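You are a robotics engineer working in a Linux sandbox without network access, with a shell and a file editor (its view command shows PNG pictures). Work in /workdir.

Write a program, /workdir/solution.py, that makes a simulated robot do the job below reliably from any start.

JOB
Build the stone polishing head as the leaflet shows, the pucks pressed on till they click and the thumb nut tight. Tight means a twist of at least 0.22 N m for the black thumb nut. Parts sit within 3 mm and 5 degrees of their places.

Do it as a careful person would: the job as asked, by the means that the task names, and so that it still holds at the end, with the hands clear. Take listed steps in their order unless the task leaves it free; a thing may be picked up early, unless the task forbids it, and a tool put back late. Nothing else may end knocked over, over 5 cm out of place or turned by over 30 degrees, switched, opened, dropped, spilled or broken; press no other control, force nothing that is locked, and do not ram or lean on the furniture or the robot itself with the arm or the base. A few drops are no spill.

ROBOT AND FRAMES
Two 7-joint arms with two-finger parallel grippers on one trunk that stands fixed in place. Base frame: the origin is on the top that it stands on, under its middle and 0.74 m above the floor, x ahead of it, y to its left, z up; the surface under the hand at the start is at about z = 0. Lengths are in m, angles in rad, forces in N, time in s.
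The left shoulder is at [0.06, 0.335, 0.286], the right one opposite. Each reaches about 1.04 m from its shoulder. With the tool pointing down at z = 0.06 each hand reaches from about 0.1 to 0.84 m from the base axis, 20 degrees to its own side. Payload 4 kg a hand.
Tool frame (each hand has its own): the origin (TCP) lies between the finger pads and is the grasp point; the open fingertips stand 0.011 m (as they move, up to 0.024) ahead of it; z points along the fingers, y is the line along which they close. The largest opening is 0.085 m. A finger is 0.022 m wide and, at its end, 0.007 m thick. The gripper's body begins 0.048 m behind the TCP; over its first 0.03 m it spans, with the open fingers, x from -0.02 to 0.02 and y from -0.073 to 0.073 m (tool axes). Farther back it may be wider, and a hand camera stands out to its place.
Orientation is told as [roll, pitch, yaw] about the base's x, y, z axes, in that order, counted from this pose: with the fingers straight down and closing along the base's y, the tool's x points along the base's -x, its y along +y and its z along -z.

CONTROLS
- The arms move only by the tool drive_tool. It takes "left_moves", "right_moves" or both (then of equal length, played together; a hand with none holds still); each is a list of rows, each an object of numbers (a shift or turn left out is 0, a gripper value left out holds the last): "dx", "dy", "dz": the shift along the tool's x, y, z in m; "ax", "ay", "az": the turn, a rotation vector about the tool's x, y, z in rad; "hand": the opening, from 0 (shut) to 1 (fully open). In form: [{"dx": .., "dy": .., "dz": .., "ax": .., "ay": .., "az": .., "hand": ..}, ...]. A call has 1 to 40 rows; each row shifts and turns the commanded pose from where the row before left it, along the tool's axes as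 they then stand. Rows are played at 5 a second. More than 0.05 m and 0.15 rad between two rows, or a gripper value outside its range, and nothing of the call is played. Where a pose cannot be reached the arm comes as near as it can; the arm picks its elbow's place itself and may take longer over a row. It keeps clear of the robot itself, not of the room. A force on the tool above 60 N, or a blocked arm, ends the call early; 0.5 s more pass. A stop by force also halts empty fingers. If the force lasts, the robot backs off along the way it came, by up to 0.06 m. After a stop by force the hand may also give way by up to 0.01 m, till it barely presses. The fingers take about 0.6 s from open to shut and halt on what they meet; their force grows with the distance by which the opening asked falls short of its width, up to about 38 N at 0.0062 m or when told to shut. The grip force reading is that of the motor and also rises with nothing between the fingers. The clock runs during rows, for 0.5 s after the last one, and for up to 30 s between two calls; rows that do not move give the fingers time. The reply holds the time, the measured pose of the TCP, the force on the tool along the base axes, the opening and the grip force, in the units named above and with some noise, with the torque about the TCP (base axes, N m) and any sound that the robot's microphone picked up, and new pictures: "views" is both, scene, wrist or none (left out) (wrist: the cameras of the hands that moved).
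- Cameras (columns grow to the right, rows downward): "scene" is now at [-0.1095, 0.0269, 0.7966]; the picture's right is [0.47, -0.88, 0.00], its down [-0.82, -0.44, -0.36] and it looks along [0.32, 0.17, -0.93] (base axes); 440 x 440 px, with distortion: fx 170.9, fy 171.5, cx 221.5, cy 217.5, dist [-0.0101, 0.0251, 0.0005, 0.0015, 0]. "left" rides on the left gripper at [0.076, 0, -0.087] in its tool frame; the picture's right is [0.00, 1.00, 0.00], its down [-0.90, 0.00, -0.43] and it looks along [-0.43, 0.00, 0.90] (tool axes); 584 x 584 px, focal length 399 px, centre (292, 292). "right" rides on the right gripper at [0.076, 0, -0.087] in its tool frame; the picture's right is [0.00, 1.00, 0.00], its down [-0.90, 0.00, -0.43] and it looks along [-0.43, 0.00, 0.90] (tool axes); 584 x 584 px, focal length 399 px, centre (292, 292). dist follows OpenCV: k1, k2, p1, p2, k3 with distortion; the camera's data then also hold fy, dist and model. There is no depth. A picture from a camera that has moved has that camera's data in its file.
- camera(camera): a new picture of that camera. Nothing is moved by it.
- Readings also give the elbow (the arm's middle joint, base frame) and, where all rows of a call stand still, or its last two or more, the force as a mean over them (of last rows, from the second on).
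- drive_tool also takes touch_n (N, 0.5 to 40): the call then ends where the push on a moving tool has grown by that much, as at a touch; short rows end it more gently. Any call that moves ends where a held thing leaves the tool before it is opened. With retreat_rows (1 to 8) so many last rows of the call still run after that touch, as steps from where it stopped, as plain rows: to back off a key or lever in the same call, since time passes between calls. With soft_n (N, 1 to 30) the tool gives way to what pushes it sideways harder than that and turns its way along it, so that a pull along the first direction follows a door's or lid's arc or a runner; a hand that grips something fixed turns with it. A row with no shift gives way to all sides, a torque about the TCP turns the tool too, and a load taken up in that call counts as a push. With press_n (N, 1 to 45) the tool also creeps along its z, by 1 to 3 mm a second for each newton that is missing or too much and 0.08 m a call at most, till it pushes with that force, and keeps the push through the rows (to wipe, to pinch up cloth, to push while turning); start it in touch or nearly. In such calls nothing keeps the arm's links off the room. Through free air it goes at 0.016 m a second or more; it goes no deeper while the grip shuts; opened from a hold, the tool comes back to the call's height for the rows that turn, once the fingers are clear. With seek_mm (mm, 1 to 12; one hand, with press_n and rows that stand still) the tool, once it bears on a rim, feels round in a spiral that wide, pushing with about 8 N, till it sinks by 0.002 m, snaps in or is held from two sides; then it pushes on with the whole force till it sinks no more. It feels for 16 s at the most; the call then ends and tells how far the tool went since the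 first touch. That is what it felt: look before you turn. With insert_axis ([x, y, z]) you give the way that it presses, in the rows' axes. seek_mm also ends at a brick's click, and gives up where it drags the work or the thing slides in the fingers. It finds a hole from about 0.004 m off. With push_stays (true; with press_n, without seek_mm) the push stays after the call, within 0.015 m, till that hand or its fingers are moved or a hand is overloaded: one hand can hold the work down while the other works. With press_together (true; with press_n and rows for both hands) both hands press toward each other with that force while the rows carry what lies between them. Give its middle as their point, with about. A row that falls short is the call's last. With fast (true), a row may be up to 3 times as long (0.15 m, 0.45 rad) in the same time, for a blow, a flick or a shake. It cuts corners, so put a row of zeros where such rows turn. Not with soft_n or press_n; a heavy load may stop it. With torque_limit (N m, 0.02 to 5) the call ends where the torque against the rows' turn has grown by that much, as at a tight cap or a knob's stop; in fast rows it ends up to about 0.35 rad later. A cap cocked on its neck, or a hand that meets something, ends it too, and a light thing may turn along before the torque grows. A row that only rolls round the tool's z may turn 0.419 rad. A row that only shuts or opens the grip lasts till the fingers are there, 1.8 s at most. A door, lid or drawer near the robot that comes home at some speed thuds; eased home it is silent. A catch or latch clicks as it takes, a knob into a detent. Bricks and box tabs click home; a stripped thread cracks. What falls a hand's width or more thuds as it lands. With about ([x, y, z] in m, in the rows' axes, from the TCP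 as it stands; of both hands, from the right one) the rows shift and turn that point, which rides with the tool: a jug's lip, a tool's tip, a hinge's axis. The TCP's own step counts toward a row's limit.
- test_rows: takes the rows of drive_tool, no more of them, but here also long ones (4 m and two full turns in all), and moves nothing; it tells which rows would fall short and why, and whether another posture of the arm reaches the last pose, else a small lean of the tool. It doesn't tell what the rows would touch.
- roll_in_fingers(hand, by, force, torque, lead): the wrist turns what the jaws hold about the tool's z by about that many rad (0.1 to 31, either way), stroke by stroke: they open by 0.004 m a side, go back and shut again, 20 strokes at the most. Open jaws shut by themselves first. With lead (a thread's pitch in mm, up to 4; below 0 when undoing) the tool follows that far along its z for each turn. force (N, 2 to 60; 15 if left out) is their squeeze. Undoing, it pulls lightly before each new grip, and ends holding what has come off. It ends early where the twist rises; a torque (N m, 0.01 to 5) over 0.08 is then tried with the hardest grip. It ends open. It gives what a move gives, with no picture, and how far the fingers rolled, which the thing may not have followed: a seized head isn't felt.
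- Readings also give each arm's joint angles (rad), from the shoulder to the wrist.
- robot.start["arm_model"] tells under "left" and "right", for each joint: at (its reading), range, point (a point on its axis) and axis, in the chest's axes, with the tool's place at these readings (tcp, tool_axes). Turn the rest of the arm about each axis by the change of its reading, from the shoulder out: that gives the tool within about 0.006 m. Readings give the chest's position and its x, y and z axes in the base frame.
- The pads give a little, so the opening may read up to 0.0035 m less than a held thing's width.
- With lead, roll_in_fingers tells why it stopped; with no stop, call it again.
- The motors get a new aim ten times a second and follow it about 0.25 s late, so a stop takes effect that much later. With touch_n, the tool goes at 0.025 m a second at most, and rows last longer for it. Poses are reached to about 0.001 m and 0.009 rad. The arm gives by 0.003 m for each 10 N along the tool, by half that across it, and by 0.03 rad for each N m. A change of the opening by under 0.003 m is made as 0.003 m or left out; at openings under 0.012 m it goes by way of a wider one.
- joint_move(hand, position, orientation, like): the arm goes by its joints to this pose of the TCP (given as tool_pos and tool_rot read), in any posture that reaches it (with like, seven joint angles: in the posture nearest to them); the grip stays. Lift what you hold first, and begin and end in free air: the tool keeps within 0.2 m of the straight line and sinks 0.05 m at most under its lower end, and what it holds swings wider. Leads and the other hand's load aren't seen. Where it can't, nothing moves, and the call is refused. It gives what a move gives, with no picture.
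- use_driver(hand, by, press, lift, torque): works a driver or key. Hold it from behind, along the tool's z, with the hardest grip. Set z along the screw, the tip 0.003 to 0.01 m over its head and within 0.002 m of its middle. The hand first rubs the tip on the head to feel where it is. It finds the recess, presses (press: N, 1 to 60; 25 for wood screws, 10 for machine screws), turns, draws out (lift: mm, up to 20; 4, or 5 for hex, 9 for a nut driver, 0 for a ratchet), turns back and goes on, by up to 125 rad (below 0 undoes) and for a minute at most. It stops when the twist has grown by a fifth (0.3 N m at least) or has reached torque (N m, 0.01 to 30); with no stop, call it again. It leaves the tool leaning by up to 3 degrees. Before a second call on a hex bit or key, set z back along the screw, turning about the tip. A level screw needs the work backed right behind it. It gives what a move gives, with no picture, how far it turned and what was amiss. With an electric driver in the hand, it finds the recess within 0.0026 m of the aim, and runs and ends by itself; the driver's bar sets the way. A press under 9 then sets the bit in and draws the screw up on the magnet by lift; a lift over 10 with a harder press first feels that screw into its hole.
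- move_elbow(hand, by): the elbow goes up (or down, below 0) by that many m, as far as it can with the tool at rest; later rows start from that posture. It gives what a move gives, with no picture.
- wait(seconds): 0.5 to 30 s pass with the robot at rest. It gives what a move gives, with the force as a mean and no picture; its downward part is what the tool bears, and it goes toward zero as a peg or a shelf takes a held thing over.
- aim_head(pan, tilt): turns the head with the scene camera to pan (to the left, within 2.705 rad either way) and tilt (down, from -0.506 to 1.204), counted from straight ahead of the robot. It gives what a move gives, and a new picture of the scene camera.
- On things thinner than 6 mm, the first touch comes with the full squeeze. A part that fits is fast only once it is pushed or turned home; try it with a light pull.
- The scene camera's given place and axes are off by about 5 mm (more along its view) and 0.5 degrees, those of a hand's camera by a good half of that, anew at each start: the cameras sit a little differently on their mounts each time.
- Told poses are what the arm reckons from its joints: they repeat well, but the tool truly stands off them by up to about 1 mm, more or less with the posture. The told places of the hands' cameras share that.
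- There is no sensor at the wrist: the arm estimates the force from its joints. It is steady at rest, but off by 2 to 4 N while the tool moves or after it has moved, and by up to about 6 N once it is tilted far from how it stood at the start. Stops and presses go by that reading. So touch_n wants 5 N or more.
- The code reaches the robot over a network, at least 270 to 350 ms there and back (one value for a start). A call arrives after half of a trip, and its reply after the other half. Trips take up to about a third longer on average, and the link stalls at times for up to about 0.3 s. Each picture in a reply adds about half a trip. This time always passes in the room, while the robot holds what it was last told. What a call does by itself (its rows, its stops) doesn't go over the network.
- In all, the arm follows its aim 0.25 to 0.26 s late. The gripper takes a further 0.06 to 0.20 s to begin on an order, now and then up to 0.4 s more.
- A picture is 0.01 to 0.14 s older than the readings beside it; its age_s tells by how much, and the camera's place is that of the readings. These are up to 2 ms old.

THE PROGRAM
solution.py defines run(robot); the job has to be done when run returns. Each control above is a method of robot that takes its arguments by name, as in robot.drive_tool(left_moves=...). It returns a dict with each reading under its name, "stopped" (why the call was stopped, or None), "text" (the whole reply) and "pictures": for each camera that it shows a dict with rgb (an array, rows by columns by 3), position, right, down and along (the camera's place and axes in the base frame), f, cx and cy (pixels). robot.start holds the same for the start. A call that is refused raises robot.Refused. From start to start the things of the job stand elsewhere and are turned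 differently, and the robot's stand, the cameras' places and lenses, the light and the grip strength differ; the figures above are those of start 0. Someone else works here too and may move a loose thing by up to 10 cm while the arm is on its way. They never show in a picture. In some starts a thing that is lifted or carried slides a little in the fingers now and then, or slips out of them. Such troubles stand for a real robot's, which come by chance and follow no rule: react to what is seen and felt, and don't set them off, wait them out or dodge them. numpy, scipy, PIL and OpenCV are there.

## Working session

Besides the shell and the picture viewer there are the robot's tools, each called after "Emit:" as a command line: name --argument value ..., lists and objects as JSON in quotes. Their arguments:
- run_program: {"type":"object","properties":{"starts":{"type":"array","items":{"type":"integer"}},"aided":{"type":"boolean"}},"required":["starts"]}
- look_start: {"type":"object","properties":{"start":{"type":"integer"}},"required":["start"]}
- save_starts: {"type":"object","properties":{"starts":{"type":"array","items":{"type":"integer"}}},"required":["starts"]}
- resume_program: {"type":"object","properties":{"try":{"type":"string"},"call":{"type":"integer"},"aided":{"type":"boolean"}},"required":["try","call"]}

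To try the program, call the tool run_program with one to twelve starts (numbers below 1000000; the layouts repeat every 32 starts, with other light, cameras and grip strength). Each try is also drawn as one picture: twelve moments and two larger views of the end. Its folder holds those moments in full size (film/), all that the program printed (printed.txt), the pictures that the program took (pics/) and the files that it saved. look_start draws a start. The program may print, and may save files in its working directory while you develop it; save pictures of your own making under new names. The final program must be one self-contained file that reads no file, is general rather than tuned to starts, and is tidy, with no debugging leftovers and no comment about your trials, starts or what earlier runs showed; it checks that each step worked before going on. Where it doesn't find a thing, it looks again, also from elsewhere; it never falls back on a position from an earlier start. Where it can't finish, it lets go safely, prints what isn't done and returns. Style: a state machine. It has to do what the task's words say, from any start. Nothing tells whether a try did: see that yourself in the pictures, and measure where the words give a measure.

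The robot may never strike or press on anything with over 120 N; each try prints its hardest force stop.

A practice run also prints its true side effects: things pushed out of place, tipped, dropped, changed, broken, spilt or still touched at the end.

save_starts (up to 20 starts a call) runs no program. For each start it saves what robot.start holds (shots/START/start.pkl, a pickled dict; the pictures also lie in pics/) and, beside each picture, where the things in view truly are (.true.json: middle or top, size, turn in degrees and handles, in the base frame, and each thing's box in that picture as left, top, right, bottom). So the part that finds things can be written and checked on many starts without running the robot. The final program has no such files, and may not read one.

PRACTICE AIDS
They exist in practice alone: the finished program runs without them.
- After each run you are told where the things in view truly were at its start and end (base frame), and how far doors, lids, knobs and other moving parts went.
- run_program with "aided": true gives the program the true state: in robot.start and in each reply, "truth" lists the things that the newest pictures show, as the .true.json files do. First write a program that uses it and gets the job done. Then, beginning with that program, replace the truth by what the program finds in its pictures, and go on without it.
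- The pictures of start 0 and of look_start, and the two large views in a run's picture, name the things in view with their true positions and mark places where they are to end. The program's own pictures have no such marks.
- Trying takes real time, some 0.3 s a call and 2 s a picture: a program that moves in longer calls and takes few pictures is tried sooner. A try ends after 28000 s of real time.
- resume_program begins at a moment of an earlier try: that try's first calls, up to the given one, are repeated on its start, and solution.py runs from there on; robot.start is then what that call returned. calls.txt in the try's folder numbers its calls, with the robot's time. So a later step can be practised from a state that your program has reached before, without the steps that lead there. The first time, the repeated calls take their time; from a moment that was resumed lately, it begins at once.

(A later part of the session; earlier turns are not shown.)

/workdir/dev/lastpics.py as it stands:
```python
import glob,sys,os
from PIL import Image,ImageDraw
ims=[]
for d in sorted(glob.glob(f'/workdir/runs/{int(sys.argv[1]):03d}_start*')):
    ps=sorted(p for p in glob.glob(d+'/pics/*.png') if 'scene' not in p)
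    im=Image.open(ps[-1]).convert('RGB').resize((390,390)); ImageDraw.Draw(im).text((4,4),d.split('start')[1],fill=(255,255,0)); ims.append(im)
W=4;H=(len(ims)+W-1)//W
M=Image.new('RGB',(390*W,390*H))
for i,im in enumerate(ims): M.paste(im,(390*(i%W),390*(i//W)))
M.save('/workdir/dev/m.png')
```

View /workdir/dev/m.png

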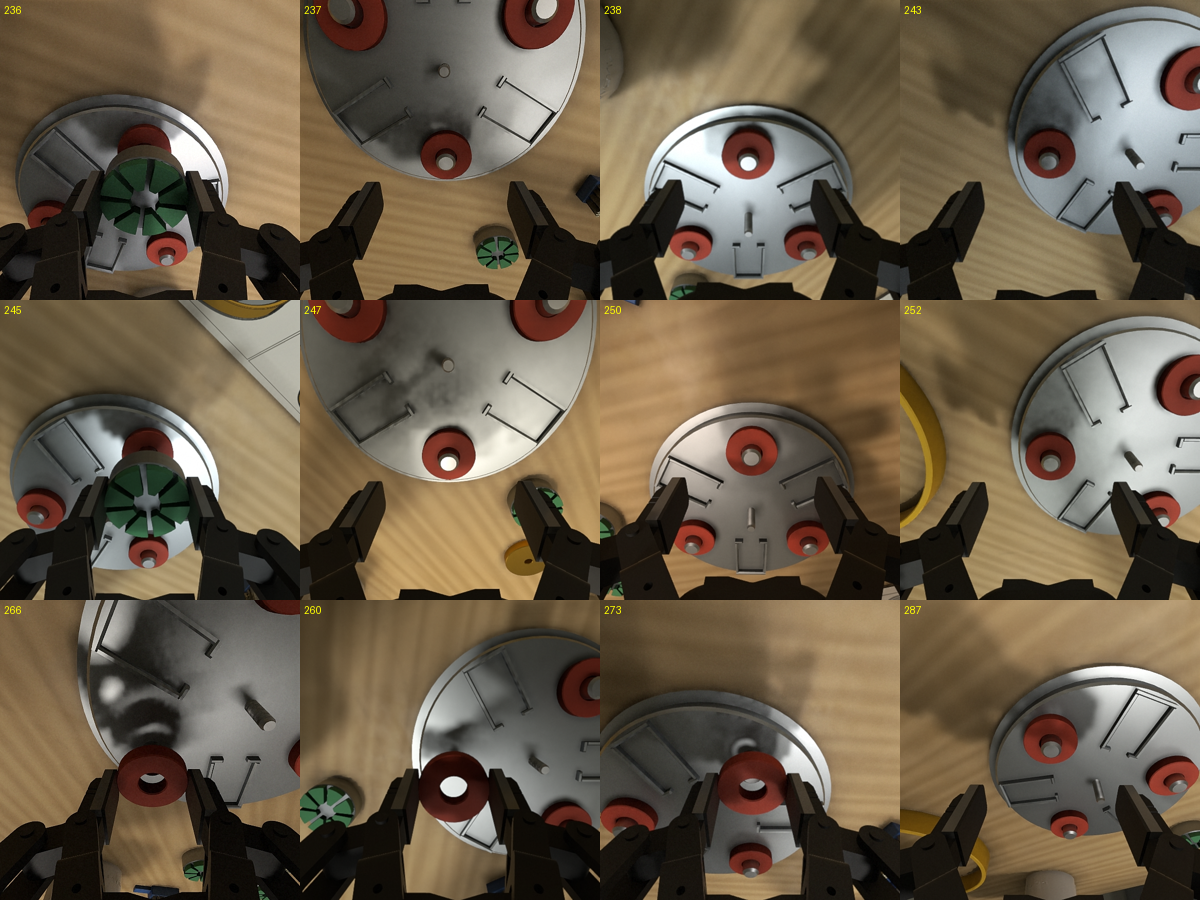

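Emit:
run_program --starts '[288,289,290,291,293,294,295,296,297,299]'

```text
start 288: the program ran to its end; ended at 1092 s after 456 calls; force stops 0; side effects: none; picture: runs/039_start288/film.png
truly, at the start (base frame, m): drive disc middle [0.3, 0.25, 0.022], turned -89.0 degrees; red cushion ring middle [0.405, 0.015, 0.005], turned 39.0 degrees; red cushion ring middle [0.094, 0.154, 0.005], turned 42.0 degrees; red cushion ring middle [0.218, -0.132, 0.005], turned 33.0 degrees; blue brush block middle [0.462, -0.109, 0.017], turned 128.0 degrees; blue brush block middle [0.096, 0.004, 0.017], turned 57.0 degrees; blue brush block middle [0.581, -0.152, 0.017], turned -154.0 degrees; brass clamp washer middle [0.37, -0.198, 0.005], turned -111.0 degrees; yellow splash ring middle [0.283, 0.508, 0.014], turned -82.0 degrees; green polishing puck middle [0.182, -0.014, 0.011], turned 93.0 degrees; green polishing puck middle [0.499, -0.005, 0.011], turned -142.0 degrees; green polishing puck middle [0.282, 0.015, 0.011], turned -166.0 degrees; black thumb nut middle [0.066, -0.127, 0.008], turned 76.0 degrees; polishing head leaflet middle [0.614, 0.303, 0.133], turned -71.0 degrees; blue lens middle [0.364, -0.425, 0.013], turned -90.0 degrees; white reflector middle [0.292, -0.425, 0.015], turned -90.0 degrees
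truly, at the end (base frame, m): drive disc middle [0.301, 0.25, 0.022], turned -90.0 degrees; red cushion ring middle [0.266, 0.188, 0.023], turned 69.0 degrees; red cushion ring middle [0.266, 0.31, 0.023], turned 102.0 degrees; blue brush block middle [0.247, 0.25, 0.035], turned -180.0 degrees; blue brush block middle [0.329, 0.297, 0.035], turned 61.0 degrees; blue brush block middle [0.328, 0.203, 0.035], turned -59.0 degrees; brass clamp washer middle [0.301, 0.25, 0.028], turned -82.0 degrees; yellow splash ring middle [0.301, 0.25, 0.021], turned -122.0 degrees; green polishing puck middle [0.371, 0.25, 0.039], turned 83.0 degrees; green polishing puck middle [0.266, 0.189, 0.039], turned -112.0 degrees; green polishing puck middle [0.266, 0.31, 0.039], turned -156.0 degrees; black thumb nut middle [0.301, 0.25, 0.041], turned 81.0 degrees
The polishing head is built.

start 289: the program ran to its end; ended at 1108 s after 487 calls; force stops 0; side effects: none; picture: runs/039_start289/film.png
truly, at the start (base frame, m): drive disc middle [0.295, 0.564, 0.022], turned -91.0 degrees; red cushion ring middle [0.518, 0.181, 0.005], turned -79.0 degrees; red cushion ring middle [0.374, 0.394, 0.005], turned -16.0 degrees; red cushion ring middle [0.156, 0.375, 0.005], turned -66.0 degrees; blue brush block middle [0.324, 0.23, 0.017], turned -137.0 degrees; blue brush block middle [0.154, 0.219, 0.017], turned 9.0 degrees; blue brush block middle [0.359, 0.072, 0.017], turned -149.0 degrees; brass clamp washer middle [0.057, 0.443, 0.005], turned 46.0 degrees; yellow splash ring middle [0.31, 0.837, 0.014], turned 13.0 degrees; green polishing puck middle [0.52, 0.323, 0.011], turned -168.0 degrees; green polishing puck middle [0.297, 0.37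, 0.011], turned -72.0 degrees; green polishing puck middle [0.438, 0.298, 0.011], turned 72.0 degrees; black thumb nut middle [0.114, 0.062, 0.008], turned -95.0 degrees; polishing head leaflet middle [0.61, 0.64, 0.133], turned -90.0 degrees; blue lens middle [0.314, -0.075, 0.013], turned -90.0 degrees; white reflector middle [0.242, -0.075, 0.015], turned -90.0 degrees
truly, at the end (base frame, m): drive disc middle [0.295, 0.565, 0.022], turned -91.0 degrees; red cushion ring middle [0.26, 0.626, 0.023], turned -37.0 degrees; red cushion ring middle [0.259, 0.504, 0.023], turned -37.0 degrees; blue brush block middle [0.321, 0.517, 0.035], turned -61.0 degrees; blue brush block middle [0.323, 0.612, 0.035], turned 59.0 degrees; blue brush block middle [0.24, 0.565, 0.035], turned 179.0 degrees; brass clamp washer middle [0.295, 0.565, 0.028], turned -15.0 degrees; yellow splash ring middle [0.295, 0.565, 0.021], turned 2.0 degrees; green polishing puck middle [0.365, 0.564, 0.039], turned -129.0 degrees; green polishing puck middle [0.259, 0.504, 0.039], turned -43.0 degrees; green polishing puck middle [0.261, 0.626, 0.039], turned 131.0 degrees; black thumb nut middle [0.295, 0.565, 0.041], turned 95.0 degrees
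grasp: the cushion ring is not between the fingers
approach: the cushion ring is not where it was
approach: there is no room for this hold on the washer
The polishing head is built.

start 290: the program ran to its end; ended at 951 s after 403 calls; force stops 0; side effects: none; picture: runs/039_start290/film.png
truly, at the start (base frame, m): drive disc middle [0.486, 0.104, 0.022], turned 94.0 degrees; red cushion ring middle [0.257, -0.137, 0.005], turned -43.0 degrees; red cushion ring middle [0.309, 0.278, 0.005], turned -75.0 degrees; red cushion ring middle [0.184, 0.255, 0.005], turned -74.0 degrees; blue brush block middle [0.299, 0.005, 0.017], turned -6.0 degrees; blue brush block middle [0.373, -0.098, 0.017], turned -109.0 degrees; blue brush block middle [0.166, 0.025, 0.017], turned -159.0 degrees; brass clamp washer middle [0.046, 0.124, 0.005], turned -26.0 degrees; yellow splash ring middle [0.734, 0.133, 0.014], turned -174.0 degrees; green polishing puck middle [0.605, -0.086, 0.011], turned -94.0 degrees; green polishing puck middle [0.474, -0.116, 0.011], turned 135.0 degrees; green polishing puck middle [0.282, 0.079, 0.011], turned -61.0 degrees; black thumb nut middle [0.137, 0.108, 0.008], turned -29.0 degrees; polishing head leaflet middle [0.537, -0.31, 0.133], turned -173.0 degrees
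truly, at the end (base frame, m): drive disc middle [0.485, 0.103, 0.022], turned 94.0 degrees; red cushion ring middle [0.415, 0.099, 0.023], turned -7.0 degrees; red cushion ring middle [0.516, 0.167, 0.023], turned -110.0 degrees; blue brush block middle [0.54, 0.108, 0.035], turned 5.0 degrees; blue brush block middle [0.462, 0.055, 0.035], turned -116.0 degrees; blue brush block middle [0.454, 0.149, 0.035], turned 124.0 degrees; brass clamp washer middle [0.486, 0.104, 0.028], turned -12.0 degrees; yellow splash ring middle [0.485, 0.103, 0.021], turned 171.0 degrees; green polishing puck middle [0.525, 0.046, 0.039], turned -79.0 degrees; green polishing puck middle [0.516, 0.167, 0.039], turned 149.0 degrees; green polishing puck middle [0.415, 0.098, 0.039], turned -67.0 degrees; black thumb nut middle [0.485, 0.103, 0.041], turned -37.0 degrees
The polishing head is built.

start 291: the program ran to its end; ended at 994 s after 423 calls; force stops 0; side effects: none; picture: runs/039_start291/film.png
truly, at the start (base frame, m): drive disc middle [0.323, 0.149, 0.022], turned -85.0 degrees; red cushion ring middle [0.138, -0.234, 0.005], turned 39.0 degrees; red cushion ring middle [0.481, -0.285, 0.005], turned -49.0 degrees; red cushion ring middle [0.123, 0.102, 0.005], turned 8.0 degrees; blue brush block middle [0.254, -0.166, 0.017], turned -68.0 degrees; blue brush block middle [0.329, -0.268, 0.017], turned -179.0 degrees; blue brush block middle [0.342, -0.347, 0.017], turned 71.0 degrees; brass clamp washer middle [0.522, -0.093, 0.005], turned 163.0 degrees; yellow splash ring middle [0.322, 0.429, 0.014], turned 164.0 degrees; green polishing puck middle [0.422, -0.067, 0.011], turned -107.0 degrees; green polishing puck middle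 [0.365, -0.207, 0.011], turned -98.0 degrees; green polishing puck middle [0.164, -0.081, 0.011], turned 124.0 degrees; black thumb nut middle [0.463, -0.401, 0.008], turned 74.0 degrees; polishing head leaflet middle [0.635, 0.212, 0.133], turned -100.0 degrees; blue lens middle [0.364, -0.525, 0.013], turned -90.0 degrees; white reflector middle [0.292, -0.525, 0.015], turned -90.0 degrees
truly, at the end (base frame, m): drive disc middle [0.322, 0.149, 0.022], turned -85.0 degrees; red cushion ring middle [0.281, 0.207, 0.023], turned -37.0 degrees; red cushion ring middle [0.293, 0.085, 0.023], turned -9.0 degrees; blue brush block middle [0.353, 0.104, 0.035], turned -55.0 degrees; blue brush block middle [0.268, 0.144, 0.035], turned -175.0 degrees; blue brush block middle [0.345, 0.199, 0.035], turned 65.0 degrees; brass clamp washer middle [0.323, 0.149, 0.028], turned -160.0 degrees; yellow splash ring middle [0.322, 0.149, 0.021], turned 80.0 degrees; green polishing puck middle [0.392, 0.155, 0.039], turned -82.0 degrees; green polishing puck middle [0.293, 0.085, 0.039], turned -83.0 degrees; green polishing puck middle [0.282, 0.206, 0.039], turned 179.0 degrees; black thumb nut middle [0.322, 0.149, 0.041], turned 156.0 degrees
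The polishing head is built.

start 293: the program ran to its end; ended at 1044 s after 446 calls; force stops 0; side effects: none; picture: runs/039_start293/film.png
truly, at the start (base frame, m): drive disc middle [0.51, 0.05, 0.022], turned 94.0 degrees; red cushion ring middle [0.259, 0.127, 0.005], turned 45.0 degrees; red cushion ring middle [0.256, -0.065, 0.005], turned -4.0 degrees; red cushion ring middle [0.092, 0.047, 0.005], turned 7.0 degrees; blue brush block middle [0.235, 0.013, 0.017], turned -160.0 degrees; blue brush block middle [0.137, -0.045, 0.017], turned -142.0 degrees; blue brush block middle [0.222, 0.218, 0.017], turned -33.0 degrees; brass clamp washer middle [0.333, 0.037, 0.005], turned -17.0 degrees; yellow splash ring middle [0.795, 0.068, 0.014], turned -113.0 degrees; green polishing puck middle [0.348, 0.277, 0.011], turned -67.0 degrees; green polishing puck middle [0.034, 0.234, 0.011], turned -32.0 degrees; green polishing puck middle [0.025, -0.12, 0.011], turned 42.0 degrees; black thumb nut middle [0.153, -0.119, 0.008], turned -139.0 degrees; polishing head leaflet middle [0.533, -0.285, 0.133], turned 178.0 degrees
truly, at the end (base frame, m): drive disc middle [0.511, 0.049, 0.022], turned 94.0 degrees; red cushion ring middle [0.542, 0.112, 0.023], turned 9.0 degrees; red cushion ring middle [0.44, 0.045, 0.023], turned 21.0 degrees; blue brush block middle [0.48, 0.095, 0.035], turned 124.0 degrees; blue brush block middle [0.566, 0.052, 0.035], turned 4.0 degrees; blue brush block middle [0.487, 0.001, 0.035], turned -116.0 degrees; brass clamp washer middle [0.512, 0.05, 0.028], turned -33.0 degrees; yellow splash ring middle [0.511, 0.049, 0.021], turned -78.0 degrees; green polishing puck middle [0.441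, 0.045, 0.039], turned -83.0 degrees; green polishing puck middle [0.542, 0.112, 0.039], turned 13.0 degrees; green polishing puck middle [0.55, -0.009, 0.039], turned 36.0 degrees; black thumb nut middle [0.511, 0.049, 0.041], turned -77.0 degrees
The polishing head is built.

start 294: the program ran to its end; ended at 1283 s after 631 calls; force stops 0; side effects: none; picture: runs/039_start294/film.png
truly, at the start (base frame, m): drive disc middle [0.233, 0.386, 0.022], turned -90.0 degrees; red cushion ring middle [0.482, 0.157, 0.005], turned -107.0 degrees; red cushion ring middle [0.105, 0.009, 0.005], turned -55.0 degrees; red cushion ring middle [0.204, 0.106, 0.005], turned -73.0 degrees; blue brush block middle [0.108, 0.202, 0.017], turned 65.0 degrees; blue brush block middle [0.377, 0.137, 0.017], turned -125.0 degrees; blue brush block middle [0.408, 0.329, 0.017], turned 93.0 degrees; brass clamp washer middle [0.169, -0.122, 0.005], turned 52.0 degrees; yellow splash ring middle [0.304, 0.652, 0.014], turned 0.0 degrees; green polishing puck middle [0.209, 0.201, 0.011], turned -66.0 degrees; green polishing puck middle [0.288, 0.01, 0.011], turned -30.0 degrees; green polishing puck middle [0.472, -0.034, 0.011], turned 18.0 degrees; black thumb nut middle [0.351, -0.13, 0.008], turned -20.0 degrees; polishing head leaflet middle [0.551, 0.423, 0.133], turned -94.0 degrees; blue lens middle [0.314, -0.275, 0.013], turned -90.0 degrees
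truly, at the end (base frame, m): drive disc middle [0.232, 0.386, 0.022], turned -89.0 degrees; red cushion ring middle [0.196, 0.445, 0.023], turned 16.0 degrees; red cushion ring middle [0.197, 0.325, 0.023], turned -143.0 degrees; blue brush block middle [0.178, 0.385, 0.035], turned -179.0 degrees; blue brush block middle [0.258, 0.433, 0.035], turned 61.0 degrees; blue brush block middle [0.26, 0.339, 0.035], turned -59.0 degrees; brass clamp washer middle [0.232, 0.385, 0.028], turned 153.0 degrees; yellow splash ring middle [0.232, 0.386, 0.021], turned -140.0 degrees; green polishing puck middle [0.196, 0.446, 0.039], turned -16.0 degrees; green polishing puck middle [0.197, 0.325, 0.039], turned -86.0 degrees; green polishing puck middle [0.302, 0.387, 0.039], turned 66.0 degrees; black thumb nut middle [0.232, 0.386, 0.041], turned 52.0 degrees
approach: the puck is not where it was
insert: the puck did not go in
approach: the brush block lies otherwise than it seemed
The polishing head is built.

start 295: the program ran to its end; ended at 1108 s after 488 calls; force stops 0; side effects: none; picture: runs/039_start295/film.png
truly, at the start (base frame, m): drive disc middle [0.34, 0.583, 0.022], turned 179.0 degrees; red cushion ring middle [0.348, 0.212, 0.005], turned -167.0 degrees; red cushion ring middle [0.565, 0.185, 0.005], turned -114.0 degrees; red cushion ring middle [0.089, 0.237, 0.005], turned 149.0 degrees; blue brush block middle [0.235, 0.174, 0.017], turned -99.0 degrees; blue brush block middle [0.415, 0.39, 0.017], turned -47.0 degrees; brass clamp washer middle [0.129, 0.072, 0.005], turned 44.0 degrees; yellow splash ring middle [0.293, 0.833, 0.014], turned 95.0 degrees; green polishing puck middle [0.303, 0.372, 0.011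], turned 153.0 degrees; green polishing puck middle [0.475, 0.166, 0.011], turned -46.0 degrees; green polishing puck middle [0.317, 0.055, 0.011], turned 82.0 degrees; black thumb nut middle [0.261, 0.254, 0.008], turned -79.0 degrees; blue lens middle [0.364, -0.125, 0.013], turned -90.0 degrees; white reflector middle [0.292, -0.125, 0.015], turned -90.0 degrees; parts rest middle [0.292, -0.125, 0.005], turned -90.0 degrees; green lamp board middle [0.22, -0.125, 0.012], turned -90.0 degrees
truly, at the end (base frame, m): drive disc middle [0.341, 0.583, 0.022], turned 179.0 degrees; red cushion ring middle [0.28, 0.619, 0.023], turned -41.0 degrees; red cushion ring middle [0.34, 0.513, 0.023], turned -172.0 degrees; blue brush block middle [0.293, 0.557, 0.035], turned -151.0 degrees; blue brush block middle [0.388, 0.554, 0.035], turned -31.0 degrees; blue brush block middle [0.342, 0.638, 0.035], turned 89.0 degrees; brass clamp washer middle [0.341, 0.582, 0.028], turned -178.0 degrees; yellow splash ring middle [0.341, 0.583, 0.021], turned 74.0 degrees; green polishing puck middle [0.339, 0.513, 0.039], turned 171.0 degrees; green polishing puck middle [0.402, 0.617, 0.039], turned 13.0 degrees; green polishing puck middle [0.281, 0.62, 0.039], turned -179.0 degrees; black thumb nut middle [0.341, 0.583, 0.041], turned -10.0 degrees
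carry: stopped in row 3 (left hand): the held thing left the tool; the commanded pose is now the measured one
carry: stopped in row 1 (left hand): the held thing left the tool; the commanded pose is now the measured one
The polishing head is built.

start 296: the program ran to its end; ended at 962 s after 415 calls; force stops 0; side effects: none; picture: runs/039_start296/film.png
truly, at the start (base frame, m): drive disc middle [0.352, 0.214, 0.022], turned -84.0 degrees; red cushion ring middle [0.218, -0.006, 0.005], turned 171.0 degrees; red cushion ring middle [0.269, -0.178, 0.005], turned 174.0 degrees; red cushion ring middle [0.483, 0.035, 0.005], turned -55.0 degrees; blue brush block middle [0.331, 0.036, 0.017], turned 62.0 degrees; blue brush block middle [0.354, -0.192, 0.017], turned -81.0 degrees; blue brush block middle [0.472, -0.207, 0.017], turned -76.0 degrees; brass clamp washer middle [0.304, -0.09, 0.005], turned -70.0 degrees; yellow splash ring middle [0.295, 0.483, 0.014], turned -162.0 degrees; green polishing puck middle [0.104, 0.136, 0.011], turned -41.0 degrees; green polishing puck middle [0.408, 0.02, 0.011], turned -5.0 degrees; green polishing puck middle [0.114, -0.104, 0.011], turned 84.0 degrees; black thumb nut middle [0.198, -0.092, 0.008], turned -18.0 degrees; polishing head leaflet middle [0.646, 0.302, 0.133], turned -90.0 degrees; blue lens middle [0.364, -0.425, 0.013], turned -90.0 degrees; white reflector middle [0.292, -0.425, 0.015], turned -90.0 degrees
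truly, at the end (base frame, m): drive disc middle [0.352, 0.214, 0.022], turned -84.0 degrees; red cushion ring middle [0.311, 0.271, 0.023], turned 145.0 degrees; red cushion ring middle [0.422, 0.221, 0.023], turned 140.0 degrees; red cushion ring middle [0.323, 0.151, 0.023], turned -30.0 degrees; blue brush block middle [0.374, 0.264, 0.035], turned 66.0 degrees; blue brush block middle [0.298, 0.208, 0.035], turned -175.0 degrees; blue brush block middle [0.384, 0.17, 0.035], turned -55.0 degrees; brass clamp washer middle [0.353, 0.214, 0.028], turned -44.0 degrees; yellow splash ring middle [0.353, 0.214, 0.021], turned 164.0 degrees; green polishing puck middle [0.311, 0.271, 0.039], turned -45.0 degrees; green polishing puck middle [0.422, 0.221, 0.039], turned 3.0 degrees; green polishing puck middle [0.323, 0.15, 0.039], turned 71.0 degrees; black thumb nut middle [0.352, 0.214, 0.041], turned -24.0 degrees
approach: the brush block is not where it was
The polishing head is built.

start 297: the program ran to its end; ended at 976 s after 434 calls; force stops 0; side effects: none; picture: runs/039_start297/film.png
truly, at the start (base frame, m): drive disc middle [0.429, 0.229, 0.022], turned -121.0 degrees; red cushion ring middle [0.187, 0.152, 0.005], turned -26.0 degrees; red cushion ring middle [0.298, 0.36, 0.005], turned -105.0 degrees; red cushion ring middle [0.128, 0.202, 0.005], turned 71.0 degrees; blue brush block middle [0.215, -0.137, 0.017], turned -106.0 degrees; blue brush block middle [0.051, -0.114, 0.017], turned -105.0 degrees; blue brush block middle [0.345, -0.036, 0.017], turned 31.0 degrees; brass clamp washer middle [0.13, -0.218, 0.005], turned -68.0 degrees; yellow splash ring middle [0.627, 0.404, 0.014], turned 44.0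 degrees; green polishing puck middle [0.29, 0.069, 0.011], turned 167.0 degrees; green polishing puck middle [0.228, 0.015, 0.011], turned 138.0 degrees; green polishing puck middle [0.012, 0.205, 0.011], turned 155.0 degrees; black thumb nut middle [0.149, -0.023, 0.008], turned -119.0 degrees; polishing head leaflet middle [0.538, -0.054, 0.133], turned -134.0 degrees
truly, at the end (base frame, m): drive disc middle [0.429, 0.227, 0.022], turned -120.0 degrees; red cushion ring middle [0.367, 0.192, 0.023], turned -75.0 degrees; red cushion ring middle [0.429, 0.297, 0.023], turned -95.0 degrees; blue brush block middle [0.428, 0.173, 0.035], turned -90.0 degrees; blue brush block middle [0.477, 0.254, 0.035], turned 30.0 degrees; blue brush block middle [0.382, 0.255, 0.035], turned 150.0 degrees; brass clamp washer middle [0.428, 0.228, 0.028], turned -128.0 degrees; yellow splash ring middle [0.428, 0.228, 0.021], turned 14.0 degrees; green polishing puck middle [0.368, 0.193, 0.039], turned 166.0 degrees; green polishing puck middle [0.489, 0.192, 0.039], turned 128.0 degrees; green polishing puck middle [0.429, 0.297, 0.039], turned 74.0 degrees; black thumb nut middle [0.429, 0.227, 0.041], turned -51.0 degrees
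The polishing head is built.

start 299: the program ran to its end; ended at 1186 s after 512 calls; force stops 0; side effects: none; picture: runs/039_start299/film.png
truly, at the start (base frame, m): drive disc middle [0.244, 0.584, 0.022], turned -93.0 degrees; red cushion ring middle [-0.055, 0.382, 0.005], turned 86.0 degrees; red cushion ring middle [0.281, 0.425, 0.005], turned -88.0 degrees; red cushion ring middle [0.119, 0.213, 0.005], turned 23.0 degrees; blue brush block middle [0.359, 0.34, 0.017], turned -84.0 degrees; blue brush block middle [0.296, 0.138, 0.017], turned -79.0 degrees; blue brush block middle [0.328, 0.238, 0.017], turned -153.0 degrees; brass clamp washer middle [0.002, 0.467, 0.005], turned 61.0 degrees; yellow splash ring middle [0.189, 0.885, 0.014], turned 39.0 degrees; green polishing puck middle [0.23, 0.275, 0.011], turned 13.0 degrees; green polishing puck middle [0.211, 0.135, 0.011], turned -178.0 degrees; black thumb nut middle [0.257, 0.057, 0.008], turned -87.0 degrees; polishing head leaflet middle [0.576, 0.525, 0.133], turned -93.0 degrees; blue lens middle [0.314, -0.075, 0.013], turned -90.0 degrees; white reflector middle [0.242, -0.075, 0.015], turned -90.0 degrees; parts rest middle [0.242, -0.075, 0.005], turned -90.0 degrees
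truly, at the end (base frame, m): drive disc middle [0.242, 0.584, 0.022], turned -93.0 degrees; red cushion ring middle [0.204, 0.525, 0.023], turned -49.0 degrees; red cushion ring middle [0.211, 0.646, 0.023], turned 150.0 degrees; blue brush block middle [0.267, 0.535, 0.035], turned -63.0 degrees; blue brush block middle [0.273, 0.63, 0.035], turned 57.0 degrees; blue brush block middle [0.188, 0.587, 0.035], turned 177.0 degrees; brass clamp washer middle [0.242, 0.584, 0.028], turned -21.0 degrees; yellow splash ring middle [0.242, 0.584, 0.021], turned 6.0 degrees; green polishing puck middle [0.21, 0.646, 0.039], turned 100.0 degrees; green polishing puck middle [0.312, 0.58, 0.039], turned -81.0 degrees; green polishing puck middle [0.204, 0.525, 0.039], turned 27.0 degrees; black thumb nut middle [0.242, 0.584, 0.041], turned 22.0 degrees
approach: the puck is not where it was
The polishing head is built.
```

```bash
cd /workdir; python3 dev/lastpics.py 39
```

```text
(no output)
```

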